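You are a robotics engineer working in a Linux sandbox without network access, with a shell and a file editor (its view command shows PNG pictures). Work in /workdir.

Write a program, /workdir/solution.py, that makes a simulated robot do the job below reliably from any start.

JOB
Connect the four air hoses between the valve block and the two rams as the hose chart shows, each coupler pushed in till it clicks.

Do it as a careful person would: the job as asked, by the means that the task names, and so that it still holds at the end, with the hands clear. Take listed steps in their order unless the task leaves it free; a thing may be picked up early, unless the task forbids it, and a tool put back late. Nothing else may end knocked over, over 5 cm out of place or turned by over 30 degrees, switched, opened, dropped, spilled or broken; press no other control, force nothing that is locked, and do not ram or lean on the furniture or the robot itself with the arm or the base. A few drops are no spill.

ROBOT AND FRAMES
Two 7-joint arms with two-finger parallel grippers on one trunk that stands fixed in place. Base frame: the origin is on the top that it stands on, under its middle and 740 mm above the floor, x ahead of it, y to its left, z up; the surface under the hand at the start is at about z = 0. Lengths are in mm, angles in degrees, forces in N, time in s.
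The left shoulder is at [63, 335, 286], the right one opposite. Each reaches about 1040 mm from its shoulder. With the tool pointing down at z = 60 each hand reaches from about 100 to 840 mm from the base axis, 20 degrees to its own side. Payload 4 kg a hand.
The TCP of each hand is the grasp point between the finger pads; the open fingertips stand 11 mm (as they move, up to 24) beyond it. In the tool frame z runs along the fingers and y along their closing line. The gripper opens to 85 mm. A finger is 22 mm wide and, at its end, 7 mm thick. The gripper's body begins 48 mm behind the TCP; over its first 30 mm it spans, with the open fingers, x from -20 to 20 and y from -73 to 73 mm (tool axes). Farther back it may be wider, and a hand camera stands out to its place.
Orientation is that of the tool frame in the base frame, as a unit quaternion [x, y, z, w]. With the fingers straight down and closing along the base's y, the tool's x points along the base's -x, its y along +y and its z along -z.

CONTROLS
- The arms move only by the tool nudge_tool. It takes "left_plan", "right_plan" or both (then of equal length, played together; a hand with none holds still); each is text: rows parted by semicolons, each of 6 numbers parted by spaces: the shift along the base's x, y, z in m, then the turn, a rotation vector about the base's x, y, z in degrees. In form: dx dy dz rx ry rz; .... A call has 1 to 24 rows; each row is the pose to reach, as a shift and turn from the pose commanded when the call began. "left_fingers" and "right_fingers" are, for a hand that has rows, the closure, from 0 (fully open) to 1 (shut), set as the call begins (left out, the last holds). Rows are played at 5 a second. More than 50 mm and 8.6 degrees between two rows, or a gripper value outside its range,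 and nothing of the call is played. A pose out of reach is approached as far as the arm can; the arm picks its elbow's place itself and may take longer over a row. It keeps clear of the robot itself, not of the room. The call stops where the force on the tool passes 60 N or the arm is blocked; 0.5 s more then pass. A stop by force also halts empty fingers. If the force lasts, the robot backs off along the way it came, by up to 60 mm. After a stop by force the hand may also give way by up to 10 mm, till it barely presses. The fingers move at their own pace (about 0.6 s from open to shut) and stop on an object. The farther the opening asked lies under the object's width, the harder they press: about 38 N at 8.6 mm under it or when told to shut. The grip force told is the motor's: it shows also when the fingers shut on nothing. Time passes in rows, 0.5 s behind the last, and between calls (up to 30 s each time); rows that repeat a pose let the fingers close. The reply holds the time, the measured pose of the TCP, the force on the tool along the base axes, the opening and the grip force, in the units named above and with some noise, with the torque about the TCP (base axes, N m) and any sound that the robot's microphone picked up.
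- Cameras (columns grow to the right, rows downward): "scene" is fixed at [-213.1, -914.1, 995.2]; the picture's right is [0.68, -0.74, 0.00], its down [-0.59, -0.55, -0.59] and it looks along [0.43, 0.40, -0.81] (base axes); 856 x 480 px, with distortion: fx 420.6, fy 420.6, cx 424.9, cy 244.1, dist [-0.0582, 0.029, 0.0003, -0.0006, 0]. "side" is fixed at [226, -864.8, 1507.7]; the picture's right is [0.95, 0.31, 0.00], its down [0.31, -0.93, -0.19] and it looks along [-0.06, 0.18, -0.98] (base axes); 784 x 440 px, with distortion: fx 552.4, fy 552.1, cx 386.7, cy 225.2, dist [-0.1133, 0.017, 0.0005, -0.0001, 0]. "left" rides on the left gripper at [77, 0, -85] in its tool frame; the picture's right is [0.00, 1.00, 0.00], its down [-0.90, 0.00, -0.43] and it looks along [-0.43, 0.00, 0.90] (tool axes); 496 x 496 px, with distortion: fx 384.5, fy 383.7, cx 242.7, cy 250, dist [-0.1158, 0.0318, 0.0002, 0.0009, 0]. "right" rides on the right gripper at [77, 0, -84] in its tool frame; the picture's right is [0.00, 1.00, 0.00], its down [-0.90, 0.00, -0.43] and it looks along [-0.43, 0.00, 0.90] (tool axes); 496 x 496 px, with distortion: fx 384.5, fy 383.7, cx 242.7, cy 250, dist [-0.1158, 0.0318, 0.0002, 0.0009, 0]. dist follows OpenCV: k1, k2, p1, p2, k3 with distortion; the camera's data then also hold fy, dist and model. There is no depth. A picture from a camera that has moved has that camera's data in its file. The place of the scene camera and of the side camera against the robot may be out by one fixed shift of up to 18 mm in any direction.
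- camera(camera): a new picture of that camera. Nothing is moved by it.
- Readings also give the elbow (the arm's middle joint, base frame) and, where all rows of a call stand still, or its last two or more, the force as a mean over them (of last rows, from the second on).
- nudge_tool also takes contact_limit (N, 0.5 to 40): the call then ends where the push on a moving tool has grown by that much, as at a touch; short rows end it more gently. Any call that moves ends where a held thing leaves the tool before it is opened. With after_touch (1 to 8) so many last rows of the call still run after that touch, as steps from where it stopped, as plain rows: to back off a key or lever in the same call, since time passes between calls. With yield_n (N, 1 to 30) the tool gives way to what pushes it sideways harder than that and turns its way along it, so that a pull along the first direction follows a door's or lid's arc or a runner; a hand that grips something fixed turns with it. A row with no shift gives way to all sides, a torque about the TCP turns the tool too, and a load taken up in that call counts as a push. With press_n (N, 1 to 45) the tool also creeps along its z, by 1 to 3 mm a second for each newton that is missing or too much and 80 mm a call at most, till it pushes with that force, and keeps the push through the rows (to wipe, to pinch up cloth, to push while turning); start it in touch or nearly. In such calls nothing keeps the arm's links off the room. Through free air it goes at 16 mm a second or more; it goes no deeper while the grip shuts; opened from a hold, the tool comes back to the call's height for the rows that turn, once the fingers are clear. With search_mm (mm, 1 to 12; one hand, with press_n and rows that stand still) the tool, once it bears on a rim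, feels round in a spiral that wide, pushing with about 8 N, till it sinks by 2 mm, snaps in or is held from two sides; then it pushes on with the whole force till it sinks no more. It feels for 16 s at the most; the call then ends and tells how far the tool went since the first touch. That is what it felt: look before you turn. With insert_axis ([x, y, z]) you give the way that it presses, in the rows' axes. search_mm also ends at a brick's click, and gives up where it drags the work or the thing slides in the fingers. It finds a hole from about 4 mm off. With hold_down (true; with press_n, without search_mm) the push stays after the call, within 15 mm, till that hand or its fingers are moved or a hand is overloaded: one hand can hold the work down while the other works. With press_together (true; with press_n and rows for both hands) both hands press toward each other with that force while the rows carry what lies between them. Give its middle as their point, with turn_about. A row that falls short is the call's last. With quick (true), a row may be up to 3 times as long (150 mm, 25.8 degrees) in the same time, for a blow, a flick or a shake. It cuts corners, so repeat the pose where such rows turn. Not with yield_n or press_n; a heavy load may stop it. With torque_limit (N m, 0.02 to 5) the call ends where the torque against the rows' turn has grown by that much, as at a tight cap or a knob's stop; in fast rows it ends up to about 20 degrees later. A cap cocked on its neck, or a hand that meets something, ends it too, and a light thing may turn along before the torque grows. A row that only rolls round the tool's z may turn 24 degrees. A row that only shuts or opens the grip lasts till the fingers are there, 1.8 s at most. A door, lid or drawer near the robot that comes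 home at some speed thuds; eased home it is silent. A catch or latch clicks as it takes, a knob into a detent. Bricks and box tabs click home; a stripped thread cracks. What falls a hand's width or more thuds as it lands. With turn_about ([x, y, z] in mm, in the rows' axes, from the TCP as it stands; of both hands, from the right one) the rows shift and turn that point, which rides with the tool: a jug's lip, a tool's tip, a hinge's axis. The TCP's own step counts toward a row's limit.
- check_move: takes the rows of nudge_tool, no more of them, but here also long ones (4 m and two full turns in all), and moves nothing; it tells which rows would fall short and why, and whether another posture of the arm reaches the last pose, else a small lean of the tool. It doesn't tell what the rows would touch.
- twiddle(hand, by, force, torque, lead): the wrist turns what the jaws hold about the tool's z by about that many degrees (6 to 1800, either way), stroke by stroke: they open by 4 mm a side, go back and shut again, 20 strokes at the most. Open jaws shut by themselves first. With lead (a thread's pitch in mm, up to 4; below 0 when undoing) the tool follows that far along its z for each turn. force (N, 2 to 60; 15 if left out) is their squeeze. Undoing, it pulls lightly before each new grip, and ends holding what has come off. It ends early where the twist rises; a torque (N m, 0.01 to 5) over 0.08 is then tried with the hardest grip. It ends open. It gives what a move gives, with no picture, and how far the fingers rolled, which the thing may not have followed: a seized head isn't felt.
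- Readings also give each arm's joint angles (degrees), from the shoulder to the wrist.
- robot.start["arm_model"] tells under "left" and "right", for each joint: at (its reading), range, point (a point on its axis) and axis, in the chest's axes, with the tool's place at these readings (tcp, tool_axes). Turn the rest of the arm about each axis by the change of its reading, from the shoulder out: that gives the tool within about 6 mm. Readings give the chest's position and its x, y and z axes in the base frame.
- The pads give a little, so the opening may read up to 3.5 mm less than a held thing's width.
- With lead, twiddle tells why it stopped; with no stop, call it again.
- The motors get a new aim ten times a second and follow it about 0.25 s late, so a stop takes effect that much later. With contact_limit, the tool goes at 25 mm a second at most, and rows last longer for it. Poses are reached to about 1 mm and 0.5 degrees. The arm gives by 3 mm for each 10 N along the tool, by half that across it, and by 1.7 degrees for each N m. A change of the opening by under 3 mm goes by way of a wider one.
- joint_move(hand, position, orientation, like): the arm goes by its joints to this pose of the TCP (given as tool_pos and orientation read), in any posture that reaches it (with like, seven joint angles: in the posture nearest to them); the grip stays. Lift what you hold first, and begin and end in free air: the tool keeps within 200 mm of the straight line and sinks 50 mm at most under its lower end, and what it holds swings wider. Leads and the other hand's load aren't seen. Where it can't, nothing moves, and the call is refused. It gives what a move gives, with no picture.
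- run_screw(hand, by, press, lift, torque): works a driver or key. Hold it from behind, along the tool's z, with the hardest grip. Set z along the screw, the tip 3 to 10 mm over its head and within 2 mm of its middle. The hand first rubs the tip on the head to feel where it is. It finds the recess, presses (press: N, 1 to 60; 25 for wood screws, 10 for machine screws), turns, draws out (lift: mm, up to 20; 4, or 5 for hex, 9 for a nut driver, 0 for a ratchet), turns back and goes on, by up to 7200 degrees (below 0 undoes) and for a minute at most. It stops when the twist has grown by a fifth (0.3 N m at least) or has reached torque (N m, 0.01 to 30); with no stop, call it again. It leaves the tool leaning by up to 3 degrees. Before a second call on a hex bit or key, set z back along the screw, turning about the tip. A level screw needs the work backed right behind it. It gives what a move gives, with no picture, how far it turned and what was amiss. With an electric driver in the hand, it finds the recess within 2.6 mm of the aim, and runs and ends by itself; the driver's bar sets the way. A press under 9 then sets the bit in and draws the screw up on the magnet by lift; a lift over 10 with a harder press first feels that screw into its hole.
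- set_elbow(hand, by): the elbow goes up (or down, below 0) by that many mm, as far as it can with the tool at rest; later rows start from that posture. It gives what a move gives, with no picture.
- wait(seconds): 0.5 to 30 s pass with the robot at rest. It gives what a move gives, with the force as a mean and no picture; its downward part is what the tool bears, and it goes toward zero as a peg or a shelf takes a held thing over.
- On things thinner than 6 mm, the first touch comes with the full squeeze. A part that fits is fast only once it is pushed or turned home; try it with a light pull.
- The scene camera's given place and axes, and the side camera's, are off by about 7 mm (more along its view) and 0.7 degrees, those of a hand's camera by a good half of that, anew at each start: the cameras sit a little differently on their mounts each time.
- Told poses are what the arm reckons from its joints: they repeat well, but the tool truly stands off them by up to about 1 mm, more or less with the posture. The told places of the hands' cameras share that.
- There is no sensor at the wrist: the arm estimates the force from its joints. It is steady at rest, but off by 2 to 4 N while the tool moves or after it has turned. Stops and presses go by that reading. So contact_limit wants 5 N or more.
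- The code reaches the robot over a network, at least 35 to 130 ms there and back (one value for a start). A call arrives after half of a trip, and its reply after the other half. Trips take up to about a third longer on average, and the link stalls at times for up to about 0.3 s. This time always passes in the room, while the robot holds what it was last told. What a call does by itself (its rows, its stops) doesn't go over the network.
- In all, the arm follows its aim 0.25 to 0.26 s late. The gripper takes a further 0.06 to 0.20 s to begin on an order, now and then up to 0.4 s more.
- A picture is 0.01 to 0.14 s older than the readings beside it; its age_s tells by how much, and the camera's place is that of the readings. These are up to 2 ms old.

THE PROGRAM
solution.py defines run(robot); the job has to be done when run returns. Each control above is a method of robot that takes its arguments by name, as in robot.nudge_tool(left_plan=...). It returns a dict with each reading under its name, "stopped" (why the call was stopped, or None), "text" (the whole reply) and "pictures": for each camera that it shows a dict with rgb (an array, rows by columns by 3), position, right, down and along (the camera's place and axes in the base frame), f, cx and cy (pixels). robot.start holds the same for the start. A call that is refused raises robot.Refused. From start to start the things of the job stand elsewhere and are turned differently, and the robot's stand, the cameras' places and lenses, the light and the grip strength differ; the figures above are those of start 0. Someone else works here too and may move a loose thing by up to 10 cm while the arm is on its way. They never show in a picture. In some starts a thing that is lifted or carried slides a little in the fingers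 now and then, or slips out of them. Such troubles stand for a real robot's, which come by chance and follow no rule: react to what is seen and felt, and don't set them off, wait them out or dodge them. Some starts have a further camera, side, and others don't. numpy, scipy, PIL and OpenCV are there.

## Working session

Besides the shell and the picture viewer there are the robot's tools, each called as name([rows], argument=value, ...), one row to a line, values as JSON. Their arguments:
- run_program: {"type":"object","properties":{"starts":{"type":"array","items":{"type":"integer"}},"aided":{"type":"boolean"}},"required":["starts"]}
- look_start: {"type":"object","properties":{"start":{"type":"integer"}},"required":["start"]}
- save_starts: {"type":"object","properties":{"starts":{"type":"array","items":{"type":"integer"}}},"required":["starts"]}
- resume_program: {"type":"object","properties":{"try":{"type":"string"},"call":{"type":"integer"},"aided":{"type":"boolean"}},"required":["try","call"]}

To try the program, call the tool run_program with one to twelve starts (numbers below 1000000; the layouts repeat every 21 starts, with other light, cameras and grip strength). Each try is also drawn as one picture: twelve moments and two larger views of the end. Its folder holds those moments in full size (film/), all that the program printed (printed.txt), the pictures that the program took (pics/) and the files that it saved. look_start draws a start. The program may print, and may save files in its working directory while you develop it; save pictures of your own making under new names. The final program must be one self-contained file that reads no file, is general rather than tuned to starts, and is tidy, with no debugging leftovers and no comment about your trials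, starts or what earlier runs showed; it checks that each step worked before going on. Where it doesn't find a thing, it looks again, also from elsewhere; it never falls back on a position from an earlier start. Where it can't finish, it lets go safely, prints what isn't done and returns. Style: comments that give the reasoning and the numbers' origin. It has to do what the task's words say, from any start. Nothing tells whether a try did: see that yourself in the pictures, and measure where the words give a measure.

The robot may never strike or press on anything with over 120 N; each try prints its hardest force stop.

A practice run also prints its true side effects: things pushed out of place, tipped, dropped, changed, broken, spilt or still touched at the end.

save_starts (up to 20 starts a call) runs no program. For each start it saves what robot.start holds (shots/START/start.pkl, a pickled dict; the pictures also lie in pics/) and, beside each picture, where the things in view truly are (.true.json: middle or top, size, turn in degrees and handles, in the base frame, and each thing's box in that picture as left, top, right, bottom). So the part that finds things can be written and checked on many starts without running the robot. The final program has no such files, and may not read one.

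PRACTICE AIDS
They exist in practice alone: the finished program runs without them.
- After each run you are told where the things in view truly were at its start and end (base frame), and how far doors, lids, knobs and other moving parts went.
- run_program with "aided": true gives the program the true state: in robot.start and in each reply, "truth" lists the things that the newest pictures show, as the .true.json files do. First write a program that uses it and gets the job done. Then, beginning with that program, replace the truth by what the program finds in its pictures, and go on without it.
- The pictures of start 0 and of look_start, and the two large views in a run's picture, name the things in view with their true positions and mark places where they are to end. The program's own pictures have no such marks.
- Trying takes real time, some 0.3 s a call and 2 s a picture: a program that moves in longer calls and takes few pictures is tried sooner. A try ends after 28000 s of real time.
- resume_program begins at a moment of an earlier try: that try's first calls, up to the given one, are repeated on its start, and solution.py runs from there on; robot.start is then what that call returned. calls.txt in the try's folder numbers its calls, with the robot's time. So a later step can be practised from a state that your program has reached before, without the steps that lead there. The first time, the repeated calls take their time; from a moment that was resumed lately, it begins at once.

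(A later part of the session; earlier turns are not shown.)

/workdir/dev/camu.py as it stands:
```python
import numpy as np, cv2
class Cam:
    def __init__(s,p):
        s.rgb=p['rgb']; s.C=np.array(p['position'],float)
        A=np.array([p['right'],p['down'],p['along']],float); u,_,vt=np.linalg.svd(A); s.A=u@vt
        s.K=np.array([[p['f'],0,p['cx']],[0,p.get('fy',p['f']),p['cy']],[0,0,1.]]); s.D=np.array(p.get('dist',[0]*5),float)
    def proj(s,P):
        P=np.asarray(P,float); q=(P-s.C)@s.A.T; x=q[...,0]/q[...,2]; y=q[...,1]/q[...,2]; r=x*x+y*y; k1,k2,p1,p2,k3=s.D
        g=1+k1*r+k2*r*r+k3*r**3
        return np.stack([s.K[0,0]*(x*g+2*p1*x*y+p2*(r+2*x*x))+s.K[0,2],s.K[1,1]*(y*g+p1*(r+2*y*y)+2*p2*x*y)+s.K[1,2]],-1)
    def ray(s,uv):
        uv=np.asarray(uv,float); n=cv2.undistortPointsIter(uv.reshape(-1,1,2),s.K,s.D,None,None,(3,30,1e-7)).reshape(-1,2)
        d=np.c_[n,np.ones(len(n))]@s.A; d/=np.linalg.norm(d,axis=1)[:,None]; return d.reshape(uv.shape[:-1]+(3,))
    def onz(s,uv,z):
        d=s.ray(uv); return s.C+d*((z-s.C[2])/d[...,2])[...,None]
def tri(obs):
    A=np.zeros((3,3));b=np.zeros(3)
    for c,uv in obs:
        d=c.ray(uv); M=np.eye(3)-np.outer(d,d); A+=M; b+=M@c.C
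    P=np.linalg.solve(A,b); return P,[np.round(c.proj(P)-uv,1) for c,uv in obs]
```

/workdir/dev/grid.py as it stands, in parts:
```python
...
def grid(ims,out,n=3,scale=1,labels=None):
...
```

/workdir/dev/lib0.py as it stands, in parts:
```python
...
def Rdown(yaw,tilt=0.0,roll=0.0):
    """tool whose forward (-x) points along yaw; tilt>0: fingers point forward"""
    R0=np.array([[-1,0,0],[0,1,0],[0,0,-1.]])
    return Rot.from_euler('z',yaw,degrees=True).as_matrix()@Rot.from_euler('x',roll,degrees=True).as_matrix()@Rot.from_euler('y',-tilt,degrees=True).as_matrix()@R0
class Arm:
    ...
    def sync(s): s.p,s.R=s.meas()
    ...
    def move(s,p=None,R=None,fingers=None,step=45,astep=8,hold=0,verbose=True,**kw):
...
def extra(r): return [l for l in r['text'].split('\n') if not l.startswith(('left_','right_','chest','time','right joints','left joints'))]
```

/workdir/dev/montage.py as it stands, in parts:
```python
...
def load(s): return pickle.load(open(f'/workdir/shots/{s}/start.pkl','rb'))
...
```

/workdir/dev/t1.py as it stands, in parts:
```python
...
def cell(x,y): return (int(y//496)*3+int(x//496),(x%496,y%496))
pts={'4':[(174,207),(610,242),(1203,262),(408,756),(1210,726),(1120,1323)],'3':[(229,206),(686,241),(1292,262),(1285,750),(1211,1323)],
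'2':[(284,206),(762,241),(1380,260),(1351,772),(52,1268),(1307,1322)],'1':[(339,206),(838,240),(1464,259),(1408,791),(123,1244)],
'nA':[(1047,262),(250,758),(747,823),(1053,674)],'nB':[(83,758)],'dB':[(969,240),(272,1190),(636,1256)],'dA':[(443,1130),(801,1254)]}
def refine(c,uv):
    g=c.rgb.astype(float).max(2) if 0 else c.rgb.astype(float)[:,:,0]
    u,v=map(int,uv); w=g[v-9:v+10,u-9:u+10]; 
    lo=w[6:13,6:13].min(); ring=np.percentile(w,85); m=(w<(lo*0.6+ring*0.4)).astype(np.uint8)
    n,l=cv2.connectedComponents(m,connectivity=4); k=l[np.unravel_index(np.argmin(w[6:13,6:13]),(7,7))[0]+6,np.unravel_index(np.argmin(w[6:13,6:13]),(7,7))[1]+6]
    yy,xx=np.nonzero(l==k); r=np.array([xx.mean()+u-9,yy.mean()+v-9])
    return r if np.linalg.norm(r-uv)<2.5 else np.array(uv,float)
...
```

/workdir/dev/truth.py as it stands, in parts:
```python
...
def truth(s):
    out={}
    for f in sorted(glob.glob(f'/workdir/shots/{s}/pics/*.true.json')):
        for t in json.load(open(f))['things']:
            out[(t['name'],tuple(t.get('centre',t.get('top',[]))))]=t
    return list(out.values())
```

View /workdir/view/a.png

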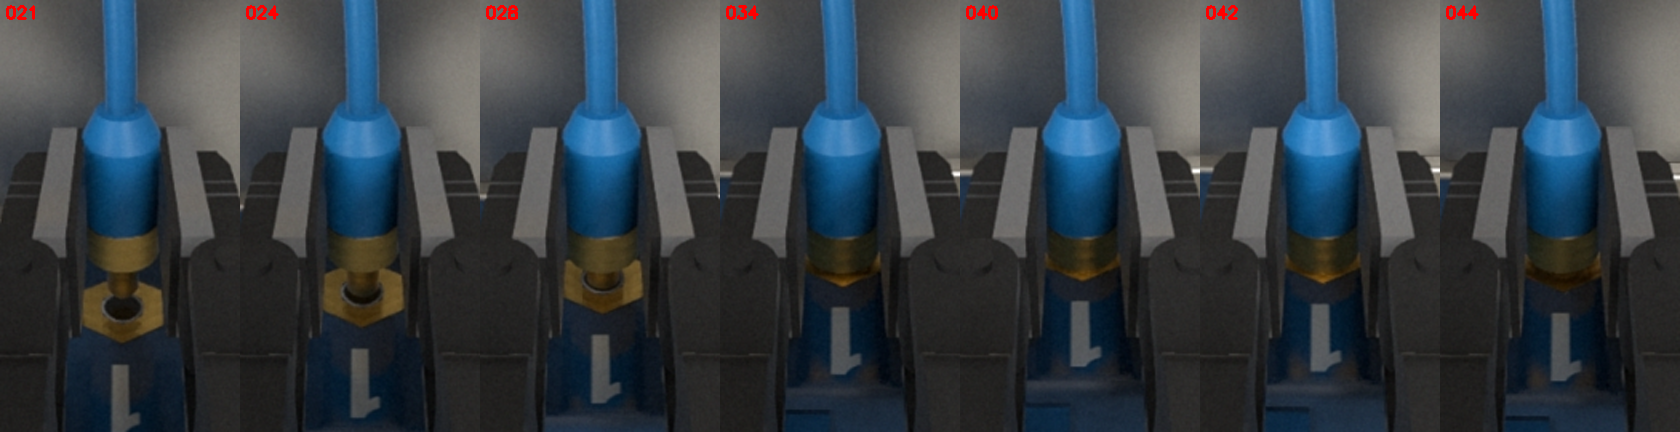

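View /workdir/runs/006_start0/film.png

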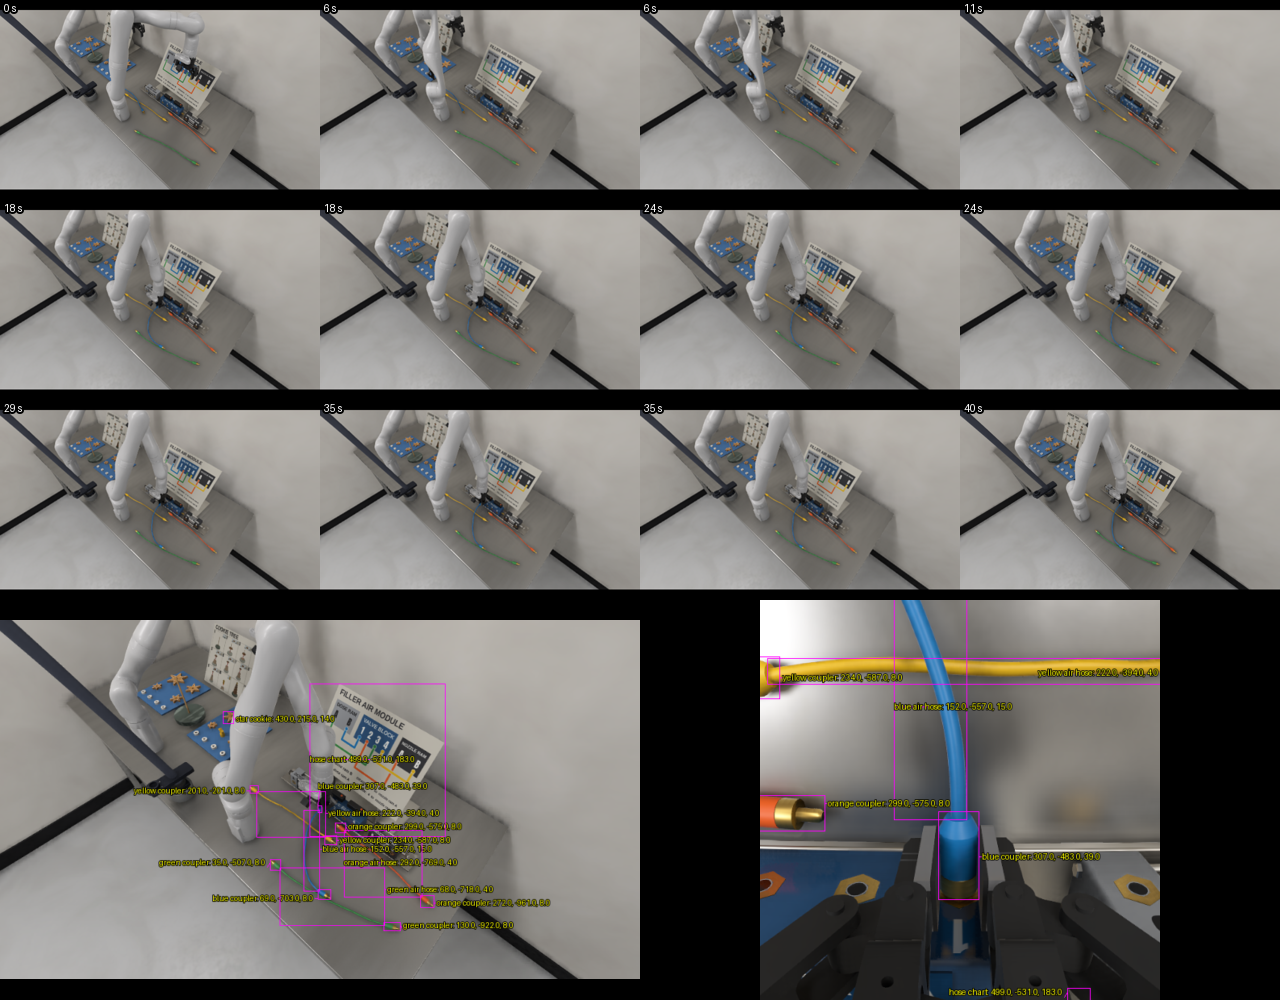

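```bash
cd /workdir; cat > solution.py <<'E'
import sys; sys.path.insert(0,'/workdir/dev')
from lib0 import *
np.set_printoptions(precision=2,suppress=True,linewidth=200)
def run(robot):
    a=Arm(robot,'right')
    def mv(*x,v=True,**k):
        t=time.time(); L=a.move(*x,verbose=False,**k)
        if v: print(L['time'],f'{time.time()-t:.1f}',L['right_tool_pos'],a.p,L['right_contact_force'],L['stopped'],extra(L))
    for dy,dz in [(0,0),(1,0),(2,0),(3,0),(-1,0),(-2,0),(-3,0),(0,1),(0,2),(0,3),(0,-1),(0,-2),(0,-3)]:
        mv([285,-482.5+dy,56.8+dz],Rdown(0.5),step=8,v=False)
        print(dy,dz,end=' ')
        mv([296,-482.5+dy,56.8+dz],step=3,hold=1)
    mv([285,-482.5+3,56.8-2],Rdown(0.5),step=8,v=False)
    t=time.time()
    r=robot.nudge_tool(right_plan='0 0 0 0 0 0; 0 0 0 0 0 0',press_n=20,search_mm=6,insert_axis=[1,0,0]); print(time.time()-t,r['time'],r['right_tool_pos'],r['right_contact_force'],r['stopped'],extra(r))
    a.last=r; a.sync()
    mv(hold=1)
    r=robot.camera(camera='right')
E
```

```text
(no output)
```

resume_program(try="005_start0", call=15, aided=true)

```text
start 0: the program ran to its end; ended at 59 s after 30 calls; force stops 0; side effects: air blue hose a is still touched; picture: runs/007_start0/film.png
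truly, at the start (base frame, mm): blue air hose middle [224.0, -239.0, 7.0]; blue coupler middle [229.0, -57.0, 8.0], turned 2.0 degrees; blue coupler middle [179.0, -415.0, 8.0], turned 176.0 degrees; orange air hose middle [292.0, -769.0, 4.0]; orange coupler middle [299.0, -575.0, 8.0], turned -3.0 degrees; orange coupler middle [272.0, -961.0, 8.0], turned 175.0 degrees; green air hose middle [89.0, -711.0, 4.0]; green coupler middle [35.0, -504.0, 8.0], turned 14.0 degrees; green coupler middle [130.0, -920.0, 8.0], turned -168.0 degrees; yellow air hose middle [222.0, -393.0, 4.0]; yellow coupler middle [200.0, -201.0, 8.0], turned 4.0 degrees; yellow coupler middle [233.0, -587.0, 8.0], turned -177.0 degrees; hose chart middle [499.0, -531.0, 183.0], turned -93.0 degrees; star cookie middle [435.0, 75.0, 14.0], turned -60.0 degrees; star cookie middle [325.0, 60.0, 14.0], turned 9.0 degrees; star cookie middle [430.0, 215.0, 14.0], turned -37.0 degrees
truly, at the end (base frame, mm): blue air hose middle [160.0, -568.0, 19.0]; blue coupler middle [309.0, -483.0, 40.0], turned -91.0 degrees; blue coupler middle [64.0, -717.0, 8.0], turned 171.0 degrees; orange air hose middle [292.0, -769.0, 4.0]; orange coupler middle [299.0, -575.0, 8.0], turned -3.0 degrees; orange coupler middle [272.0, -961.0, 8.0], turned 175.0 degrees; green air hose middle [61.0, -721.0, 4.0]; green coupler middle [33.0, -510.0, 8.0], turned -2.0 degrees; green coupler middle [128.0, -922.0, 8.0], turned -153.0 degrees; yellow air hose middle [222.0, -394.0, 4.0]; yellow coupler middle [201.0, -201.0, 8.0], turned 15.0 degrees; yellow coupler middle [234.0, -587.0, 8.0], turned 172.0 degrees; hose chart middle [499.0, -531.0, 183.0], turned -93.0 degrees; star cookie middle [435.0,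 75.0, 14.0], turned -60.0 degrees; star cookie middle [325.0, 60.0, 14.0], turned 9.0 degrees; star cookie middle [430.0, 215.0, 14.0], turned -37.0 degrees
0 0 20.5 3.1 [295.4, -482.9, 56.9] [ 296.  -482.5   56.8] [-4.9, -2.7, 0.8] None []
1 0 23.0 3.4 [295.2, -482.4, 57.0] [ 296.  -481.5   56.8] [-3.4, -2.4, -1.0] None []
2 0 25.5 2.7 [295.2, -482.3, 57.2] [ 296.  -480.5   56.8] [-4.3, -5.1, -2.0] None []
3 0 28.0 3.1 [289.4, -478.9, 56.5] [ 296.  -479.5   56.8] [-13.7, -5.1, 2.3] None []
-1 0 30.5 3.5 [294.9, -482.7, 57.2] [ 296.  -483.5   56.8] [-3.4, -1.6, 0.6] None []
-2 0 33.0 4.3 [293.5, -483.1, 57.0] [ 296.  -484.5   56.8] [-5.8, 1.1, 1.2] None []
-3 0 35.5 2.7 [294.4, -483.0, 57.2] [ 296.  -485.5   56.8] [-3.6, 0.4, 0.2] None []
0 1 38.0 4.0 [294.8, -482.4, 57.6] [ 296.  -482.5   57.8] [-3.2, -3.7, -2.7] None []
0 2 40.6 3.4 [293.8, -482.5, 56.5] [ 296.  -482.5   58.8] [-4.3, -2.6, -6.3] None []
0 3 43.1 3.8 [292.5, -482.4, 57.7] [ 296.  -482.5   59.8] [-2.9, -3.2, -6.2] None []
0 -1 45.6 3.2 [294.7, -482.6, 56.5] [ 296.  -482.5   55.8] [-6.0, -2.9, 4.0] None []
0 -2 48.1 4.4 [294.1, -482.6, 55.8] [ 296.  -482.5   54.8] [-6.4, -1.3, 2.9] None []
0 -3 50.6 3.6 [294.0, -482.7, 55.2] [ 296.  -482.5   53.8] [-6.0, -2.0, 2.5] None []
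16.055848360061646 57.7 [302.0, -482.5, 58.1] [-2.8, -3.3, -1.0] stopped in row 2 (right hand): it sank and bears again, or is held from two sides; the commanded pose is now the measured one ['the right tool went since the first touch: [14.1, -3.2, 3.2]', 'heard: snap', 'stopped in row 2 (right hand): it sank and bears again, or is held from two sides; the commanded pose is now the measured one']
58.7 3.0 [302.0, -482.5, 58.1] [ 302.  -482.5   58.1] [-2.4, -3.4, -1.3] None []
```

```bash
cd /workdir; cat > solution.py <<'E'
import sys; sys.path.insert(0,'/workdir/dev')
from lib0 import *; from kin import *
np.set_printoptions(precision=1,suppress=True,linewidth=200)
def run(robot):
    a=Arm(robot,'right'); K=Kin(robot.start,'right')
    def jm(q):
        q=np.array(q,float); p,R,_,_=K.fk(q); t=time.time()
        try: r=robot.joint_move(hand='right',position=list(p),orientation=list(Rot.from_matrix(R).as_quat()),like=list(q))
        except robot.Refused as e: print('refused',q,e); return
        a.last=r; a.sync(); print(r['time'],f'{time.time()-t:.1f}',q,np.array(r['right_joint angles']),p,a.p-p,r['stopped'],extra(r))
    def mv(*x,v=True,**k):
        t=time.time(); L=a.move(*x,verbose=False,**k)
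        if v: print(L['time'],f'{time.time()-t:.1f}',np.array(L['right_tool_pos'])-a.p,a.p,L['right_joint angles'],L['stopped'],extra(L))
    jm([-70,0,0,100,0,80,-137])
    jm([-70,0,0,100,0,45,-100])
    jm([-70,0,0,100,0,12,-90])
    jm([-70,0,0,100,150,-12,90])
    jm([-70,0,10,100,160,-45,70])
    jm([-60,0,20,100,170,-80,40])
    for p,yaw in [((250,-600,250),0),((233,-587,120),-87),((130,-920,100),-80),((130,-920,60),-80),((270,-700,100),0),((280,-480,100),0),((290,-400,80),0),((300,-317,80),0),((200,-201,160),60),((229,-57,100),92),((290,-400,120),0),((233,-587,120),-87)]:
        mv(p,Rdown(yaw),hold=1)
    mv(hold=20)
    r=robot.set_elbow(hand='right',by=-80); print(r['right_joint angles'],r['right_elbow'],extra(r)); a.last=r
    mv(hold=10)
    mv(a.p+[0,0,-40],step=10)
    mv(a.p+[0,0,40],step=10)
E
```

```text
(no output)
```

run_program(starts=[0], aided=true)

```text
start 0: the program ran to its end; ended at 62 s after 23 calls; force stops 0; side effects: none; picture: runs/008_start0/film.png
truly, at the start (base frame, mm): blue air hose middle [224.0, -239.0, 7.0]; blue coupler middle [229.0, -57.0, 8.0], turned 2.0 degrees; blue coupler middle [179.0, -415.0, 8.0], turned 176.0 degrees; orange air hose middle [292.0, -769.0, 4.0]; orange coupler middle [299.0, -575.0, 8.0], turned -3.0 degrees; orange coupler middle [272.0, -961.0, 8.0], turned 175.0 degrees; green air hose middle [89.0, -711.0, 4.0]; green coupler middle [35.0, -504.0, 8.0], turned 14.0 degrees; green coupler middle [130.0, -920.0, 8.0], turned -168.0 degrees; yellow air hose middle [222.0, -393.0, 4.0]; yellow coupler middle [200.0, -201.0, 8.0], turned 4.0 degrees; yellow coupler middle [233.0, -587.0, 8.0], turned -177.0 degrees; hose chart middle [499.0, -531.0, 183.0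], turned -93.0 degrees; star cookie middle [435.0, 75.0, 14.0], turned -60.0 degrees; star cookie middle [325.0, 60.0, 14.0], turned 9.0 degrees; star cookie middle [430.0, 215.0, 14.0], turned -37.0 degrees
truly, at the end (base frame, mm): blue air hose middle [224.0, -239.0, 7.0]; blue coupler middle [229.0, -57.0, 8.0], turned 2.0 degrees; blue coupler middle [179.0, -415.0, 8.0], turned 176.0 degrees; orange air hose middle [292.0, -769.0, 4.0]; orange coupler middle [299.0, -575.0, 8.0], turned -3.0 degrees; orange coupler middle [272.0, -961.0, 8.0], turned 175.0 degrees; green air hose middle [89.0, -711.0, 4.0]; green coupler middle [35.0, -504.0, 8.0], turned 14.0 degrees; green coupler middle [130.0, -920.0, 8.0], turned -168.0 degrees; yellow air hose middle [222.0, -393.0, 4.0]; yellow coupler middle [200.0, -201.0, 8.0], turned 4.0 degrees; yellow coupler middle [233.0, -587.0, 8.0], turned -177.0 degrees; hose chart middle [499.0, -531.0, 183.0], turned -93.0 degrees; star cookie middle [435.0, 75.0, 14.0], turned -60.0 degrees; star cookie middle [325.0, 60.0, 14.0], turned 9.0 degrees; star cookie middle [430.0, 215.0, 14.0], turned -37.0 degrees
 0.  100.    0.   80. -137.] [ -63.5   -0.3    6.6  100.3    0.1   79.8 -136.8] [ 167.  -620.6  342.5] [-0.8 -0.1 -0.5] None []
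5.5 2.3 [ -70.    0.    0.  100.    0.   45. -100.] [ -61.9   -0.2    8.1  100.4    0.1   44.7 -100. ] [ 227.7 -787.5  398.5] [-0.4 -0.6 -0.8] None []
7.9 2.6 [-70.   0.   0. 100.   0.  12. -90.] [-60.8  -0.2   9.4 100.1  -1.2  12.3 -88.7] [ 265.1 -890.3  536.1] [-0.3 -0.1 -0.1] None []
17.7 9.0 [-70.   0.   0. 100. 150. -12.  90.] [-55.8  -0.3  14.3 100.3 149.8 -12.   90.1] [ 295.2 -880.9  544.3] [ 0.1 -0.4  0.1] None []
20.2 3.4 [-70.   0.  10. 100. 160. -45.  70.] [-60.3  -0.4  19.8 100.4 159.9 -44.9  70.3] [ 219.7 -800.9  411.3] [-0.1 -0.1  0.2] None []
22.8 2.7 [-60.   0.  20. 100. 170. -80.  40.] [-59.3   0.   20.6 100.1 170.2 -79.9  39.9] [ 167.9 -630.2  346.9] [-0.1  0.2 -0.4] None []
24.8 3.1 [0.1 0.  0.3] [ 250. -600.  250.] [-24.6, 7.3, 34.6, 111.0, 175.2, -63.3, 61.1] None []
27.8 2.8 [-0.2 -0.8  0.1] [ 233. -587.  120.] [-20.0, 21.7, 46.6, 128.4, 154.6, -38.8, -2.6] None []
30.3 2.9 [-0.2  0.   0.3] [ 130. -920.  100.] [-65.4, 53.0, 37.7, 70.3, 147.8, -67.1, 24.0] None []
31.2 1.0 [-0.3 -0.2  0.7] [ 130. -920.   60.] [-66.2, 55.7, 35.5, 72.1, 147.0, -62.3, 24.7] None []
34.0 2.5 [ 0.5 -0.1  0.7] [ 270. -700.  100.] [-43.6, 32.2, 24.3, 108.3, 161.1, -43.2, 78.7] None []
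35.8 2.2 [-0.5  0.   0.2] [ 280. -480.  100.] [-12.4, 17.4, 27.1, 136.8, 163.2, -28.4, 53.4] None []
36.9 1.1 [-0.6  0.   0.2] [ 290. -400.   80.] [1.9, 18.9, 23.9, 142.4, 158.6, -21.4, 40.9] None []
38.1 1.2 [ 0.3 -0.2  0.1] [ 300. -317.   80.] [23.2, 19.1, 25.3, 142.4, 157.5, -21.5, 22.0] None []
41.7 2.8 [-0.1  0.3  0.3] [ 200. -201.  160.] [143.1, 13.6, 117.6, 142.7, 162.5, -44.9, 47.8] None []
43.9 2.7 [-0.2 -0.2  0.3] [229. -57. 100.] [96.4, 28.3, 52.1, 127.6, 144.0, -40.2, 73.0] None []
47.0 3.1 [-0.3 -0.4  0.2] [ 290. -400.  120.] [43.0, 25.0, 80.2, 139.8, 141.6, -42.7, 66.4] None []
50.0 3.8 [-0.3 -0.4  0.4] [ 233. -587.  120.] [-0.4, 43.4, 86.6, 128.8, 127.9, -60.8, 30.6] None []
54.8 3.4 [-0.1  0.   0.5] [ 233. -587.  120.] [-0.3, 43.3, 86.7, 128.9, 128.0, -60.8, 30.6] None []
[-0.2, 56.3, 98.6, 128.9, 121.5, -75.4, 40.6] [413.1, -344.2, 514.0] []
58.9 2.0 [-0.1  0.   0.5] [ 233. -587.  120.] [-0.2, 56.2, 98.5, 128.9, 121.5, -75.4, 40.6] None []
60.2 1.5 [ 0.1 -0.1  0.1] [ 233. -587.   80.] [-3.0, 60.0, 92.4, 131.5, 114.5, -72.3, 44.4] None []
61.6 2.4 [-0.6 -0.1  0.5] [ 233. -587.  120.] [-0.2, 56.0, 98.5, 128.9, 121.6, -75.2, 40.6] None []
```

```bash
cd /workdir; cat runs/008_start0/printed.txt | head -12 | cut -c1-250
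```

```text
2.9 3.1 [ -70.    0.    0.  100.    0.   80. -137.] [ -63.5   -0.3    6.6  100.3    0.1   79.8 -136.8] [ 167.  -620.6  342.5] [-0.8 -0.1 -0.5] None []
5.5 2.3 [ -70.    0.    0.  100.    0.   45. -100.] [ -61.9   -0.2    8.1  100.4    0.1   44.7 -100. ] [ 227.7 -787.5  398.5] [-0.4 -0.6 -0.8] None []
7.9 2.6 [-70.   0.   0. 100.   0.  12. -90.] [-60.8  -0.2   9.4 100.1  -1.2  12.3 -88.7] [ 265.1 -890.3  536.1] [-0.3 -0.1 -0.1] None []
17.7 9.0 [-70.   0.   0. 100. 150. -12.  90.] [-55.8  -0.3  14.3 100.3 149.8 -12.   90.1] [ 295.2 -880.9  544.3] [ 0.1 -0.4  0.1] None []
20.2 3.4 [-70.   0.  10. 100. 160. -45.  70.] [-60.3  -0.4  19.8 100.4 159.9 -44.9  70.3] [ 219.7 -800.9  411.3] [-0.1 -0.1  0.2] None []
22.8 2.7 [-60.   0.  20. 100. 170. -80.  40.] [-59.3   0.   20.6 100.1 170.2 -79.9  39.9] [ 167.9 -630.2  346.9] [-0.1  0.2 -0.4] None []
24.8 3.1 [0.1 0.  0.3] [ 250. -600.  250.] [-24.6, 7.3, 34.6, 111.0, 175.2, -63.3, 61.1] None []
27.8 2.8 [-0.2 -0.8  0.1] [ 233. -587.  120.] [-20.0, 21.7, 46.6, 128.4, 154.6, -38.8, -2.6] None []
30.3 2.9 [-0.2  0.   0.3] [ 130. -920.  100.] [-65.4, 53.0, 37.7, 70.3, 147.8, -67.1, 24.0] None []
31.2 1.0 [-0.3 -0.2  0.7] [ 130. -920.   60.] [-66.2, 55.7, 35.5, 72.1, 147.0, -62.3, 24.7] None []
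34.0 2.5 [ 0.5 -0.1  0.7] [ 270. -700.  100.] [-43.6, 32.2, 24.3, 108.3, 161.1, -43.2, 78.7] None []
35.8 2.2 [-0.5  0.   0.2] [ 280. -480.  100.] [-12.4, 17.4, 27.1, 136.8, 163.2, -28.4, 53.4] None []
```

```bash
cd /workdir; cat >> dev/t1.py <<'E'
from scipy.optimize import least_squares
import copy
obs={k:[(cell(*p)[0],refine(C[cell(*p)[0]],cell(*p)[1])) for p in v] for k,v in pts.items()}
def corr(c,x):
    d=copy.copy(c); d.C=c.C+x[:3]@c.A; d.A=Rot.from_rotvec(x[3:6],degrees=True).as_matrix()@c.A; return d
def ports(x):
    n=np.array([-np.sin(x[8]),np.cos(x[8]),0]); o=np.array([x[6],x[7],40]); U={'1':1.5*x[9],'2':.5*x[9],'3':-.5*x[9],'4':-1.5*x[9],'dB':x[10],'dA':x[11],'nA':-x[12],'nB':-x[13]}
    return {k:o+u*n for k,u in U.items()}
def res(x):
    P=ports(x); cs=[corr(c,x) for c in C]
    return np.r_[np.concatenate([cs[i].proj(P[k])-uv for k,v in obs.items() for i,uv in v]),x[:3]/8,x[3:6]/.8]
r=least_squares(res,[0,0,0,0,0,0,319,-550,0,45,147,232,147,232],loss='soft_l1'); print(r.x.round(3),np.abs(r.fun).mean()); print(ports(r.x)['1'])
x=r.x; cs=[corr(c,x) for c in C]
n=np.array([-np.sin(x[8]),np.cos(x[8]),0]); f=np.array([np.cos(x[8]),np.sin(x[8]),0]); o=np.array([x[6],x[7],0])
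def loc(P): return np.round([(P-o)@f,(P-o)@n,P[2]],1)
def T(name,*ps):
    P,e=tri([(cs[cell(*p)[0]],np.array(cell(*p)[1],float)) for p in ps]); print(name,loc(P),np.abs(e).max())
def Z(name,p,z): print(name,loc(cs[cell(*p)[0]].onz(np.array(cell(*p)[1],float),z)))
def F(name,p,d=0):
    c=cs[cell(*p)[0]]; r=c.ray(np.array(cell(*p)[1],float)); print(name,loc(c.C+r*((d-(c.C-o)@f)/(r@f))))
T('button R',(165,284),(1204,407),(1177,863)); T('button L',(292,283),(766,366),(1333,895))
F('block top front right',(553,285)); F('block top front right',(1146,326)); F('block top front left',(896,282)); F('block bottom right',(1162,222)); F('block bottom left',(867,214))
Z('plate left front',(916,1229),8); Z('plate front',(750,211),8); Z('plate left back',(909,1292),8)
F('nozzle top A inner',(290,827)); F('nozzle A bottom inner',(281,717)); F('nozzle B bottom outer',(67,718)); F('nozzle B top',(31,826)); F('dose A top',(848,1294)); F('dose B top',(588,1296))
Z('dose back',(845,1374),72); Z('block back',(1066,1455),80); 
T('chart lower right',(184,932),(682,965)); T('sol R corner front',(151,258),(1181,355),(1162,810)); T('sol R back',(150,291),(1179,407),(1150,866)); T('sol L corner back',(367,290),(867,371))
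E
python3 dev/t1.py | tail -24; python3 - <<'E'
import json
for t in json.load(open('/workdir/shots/0/pics/000_scene.true.json'))['things']:
    if 'chart' in t['name']: print(t)
import glob
for s in (0,6,15):
  seen=set()
  for f in glob.glob(f'/workdir/shots/{s}/pics/*true.json'):
    for t in json.load(open(f))['things']:
        if 'coupler' not in t['name'] and 'hose' not in t['name'] and str(t['centre']) not in seen: seen.add(str(t['centre'])); print(s,t['name'],t['centre'],t.get('size'),t.get('yaw'))
E
```

```text
  1.47585e+02  2.31642e+02  1.48039e+02  2.32208e+02] 0.29478783755828286
[ 319.14725218 -482.52916867   40.        ]
button R [ 37.9 -66.9  99.4] 0.5
button L [37.8 23.4 99.6] 0.6
block top front right [  0.  -89.7  75.9]
block top front right [ -0.  -90.9  75.5]
block top front left [ 0.  91.4 74.9]
block bottom right [ -0.  -90.9  11.4]
block bottom left [ 0.  91.8 12.6]
plate left front [2.000e-01 3.068e+02 8.000e+00]
plate front [ 0.6 16.2  8. ]
plate left back [ 45.4 310.8   8. ]
nozzle top A inner [   0.  -130.9   78.9]
nozzle A bottom inner [   0.  -130.4   11.9]
nozzle B bottom outer [  -0.  -250.6   10.8]
nozzle B top [  -0.  -248.    78.8]
dose A top [  0.  246.6  78.1]
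dose B top [ -0.  133.2  78.1]
dose back [ 53.  253.1  72. ]
block back [ 43.2 -88.1  80. ]
chart lower right [  72.5 -184.9  105.7] 0.2
sol R corner front [ 28.2 -79.7  77.3] 2.5
sol R back [ 44.1 -79.   98.9] 3.0
sol L corner back [ 43.8  79.  100.3] 0.2
{'name': 'hose chart', 'centre': [499.0, -531.0, 183.0], 'size': [420.0, 193.0, 365.0], 'yaw': -93.0, 'tilt': 0, 'foot_top_z': [0.0, 365.0], 'box': [414, 85, 595, 289]}
0 star cookie [435.0, 75.0, 14.0] [104.0, 92.0, 12.0] -60.0
0 star cookie [325.0, 60.0, 14.0] [74.0, 66.0, 12.0] 9.0
0 star cookie [430.0, 215.0, 14.0] [94.0, 83.0, 12.0] -37.0
```

```bash
cd /workdir; cat > dev/t2.py <<'E'
import sys; sys.path.insert(0,'/workdir/dev')
from camu import *; from montage import load; from truth import truth; from grid import grid
ims=[]
for s,cam in [(17,'scene'),(16,'scene'),(0,'right'),(8,'scene')]:
    c=Cam(load(s)['pictures'][cam]); t=[t for t in truth(s) if t['name']=='hose chart'][0]
    a=np.radians(t['yaw']+90); f=np.array([np.cos(a),np.sin(a),0]); n=np.array([-f[1],f[0],0]); o=np.array([*t['centre'][:2],0])
    U,V=np.meshgrid(np.arange(240,-240,-.7),np.arange(350,-30,-.7))
    al=np.radians(35); P=o+U[...,None]*n+(-96+V*np.sin(al))[...,None]*f+(106+V*np.cos(al))[...,None]*np.array([0,0,1])
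    uv=c.proj(P).astype(np.float32); im=cv2.remap(c.rgb[:,:,::-1],uv[...,0],uv[...,1],cv2.INTER_CUBIC)
    for u in range(-200,201,50): cv2.putText(im,str(u),(int((240-u)/.7)-10,12),0,.4,(0,0,255)); cv2.line(im,(int((240-u)/.7),14),(int((240-u)/.7),30),(0,0,255))
    for v in range(0,350,50): cv2.putText(im,str(v),(0,int((350-v)/.7)),0,.4,(0,0,255)); cv2.line(im,(0,int((350-v)/.7)),(40,int((350-v)/.7)),(0,0,255))
    ims.append(im)
grid(ims,'/workdir/view/a.png',2)
E
python3 dev/t2.py
```

```text
(no output)
```

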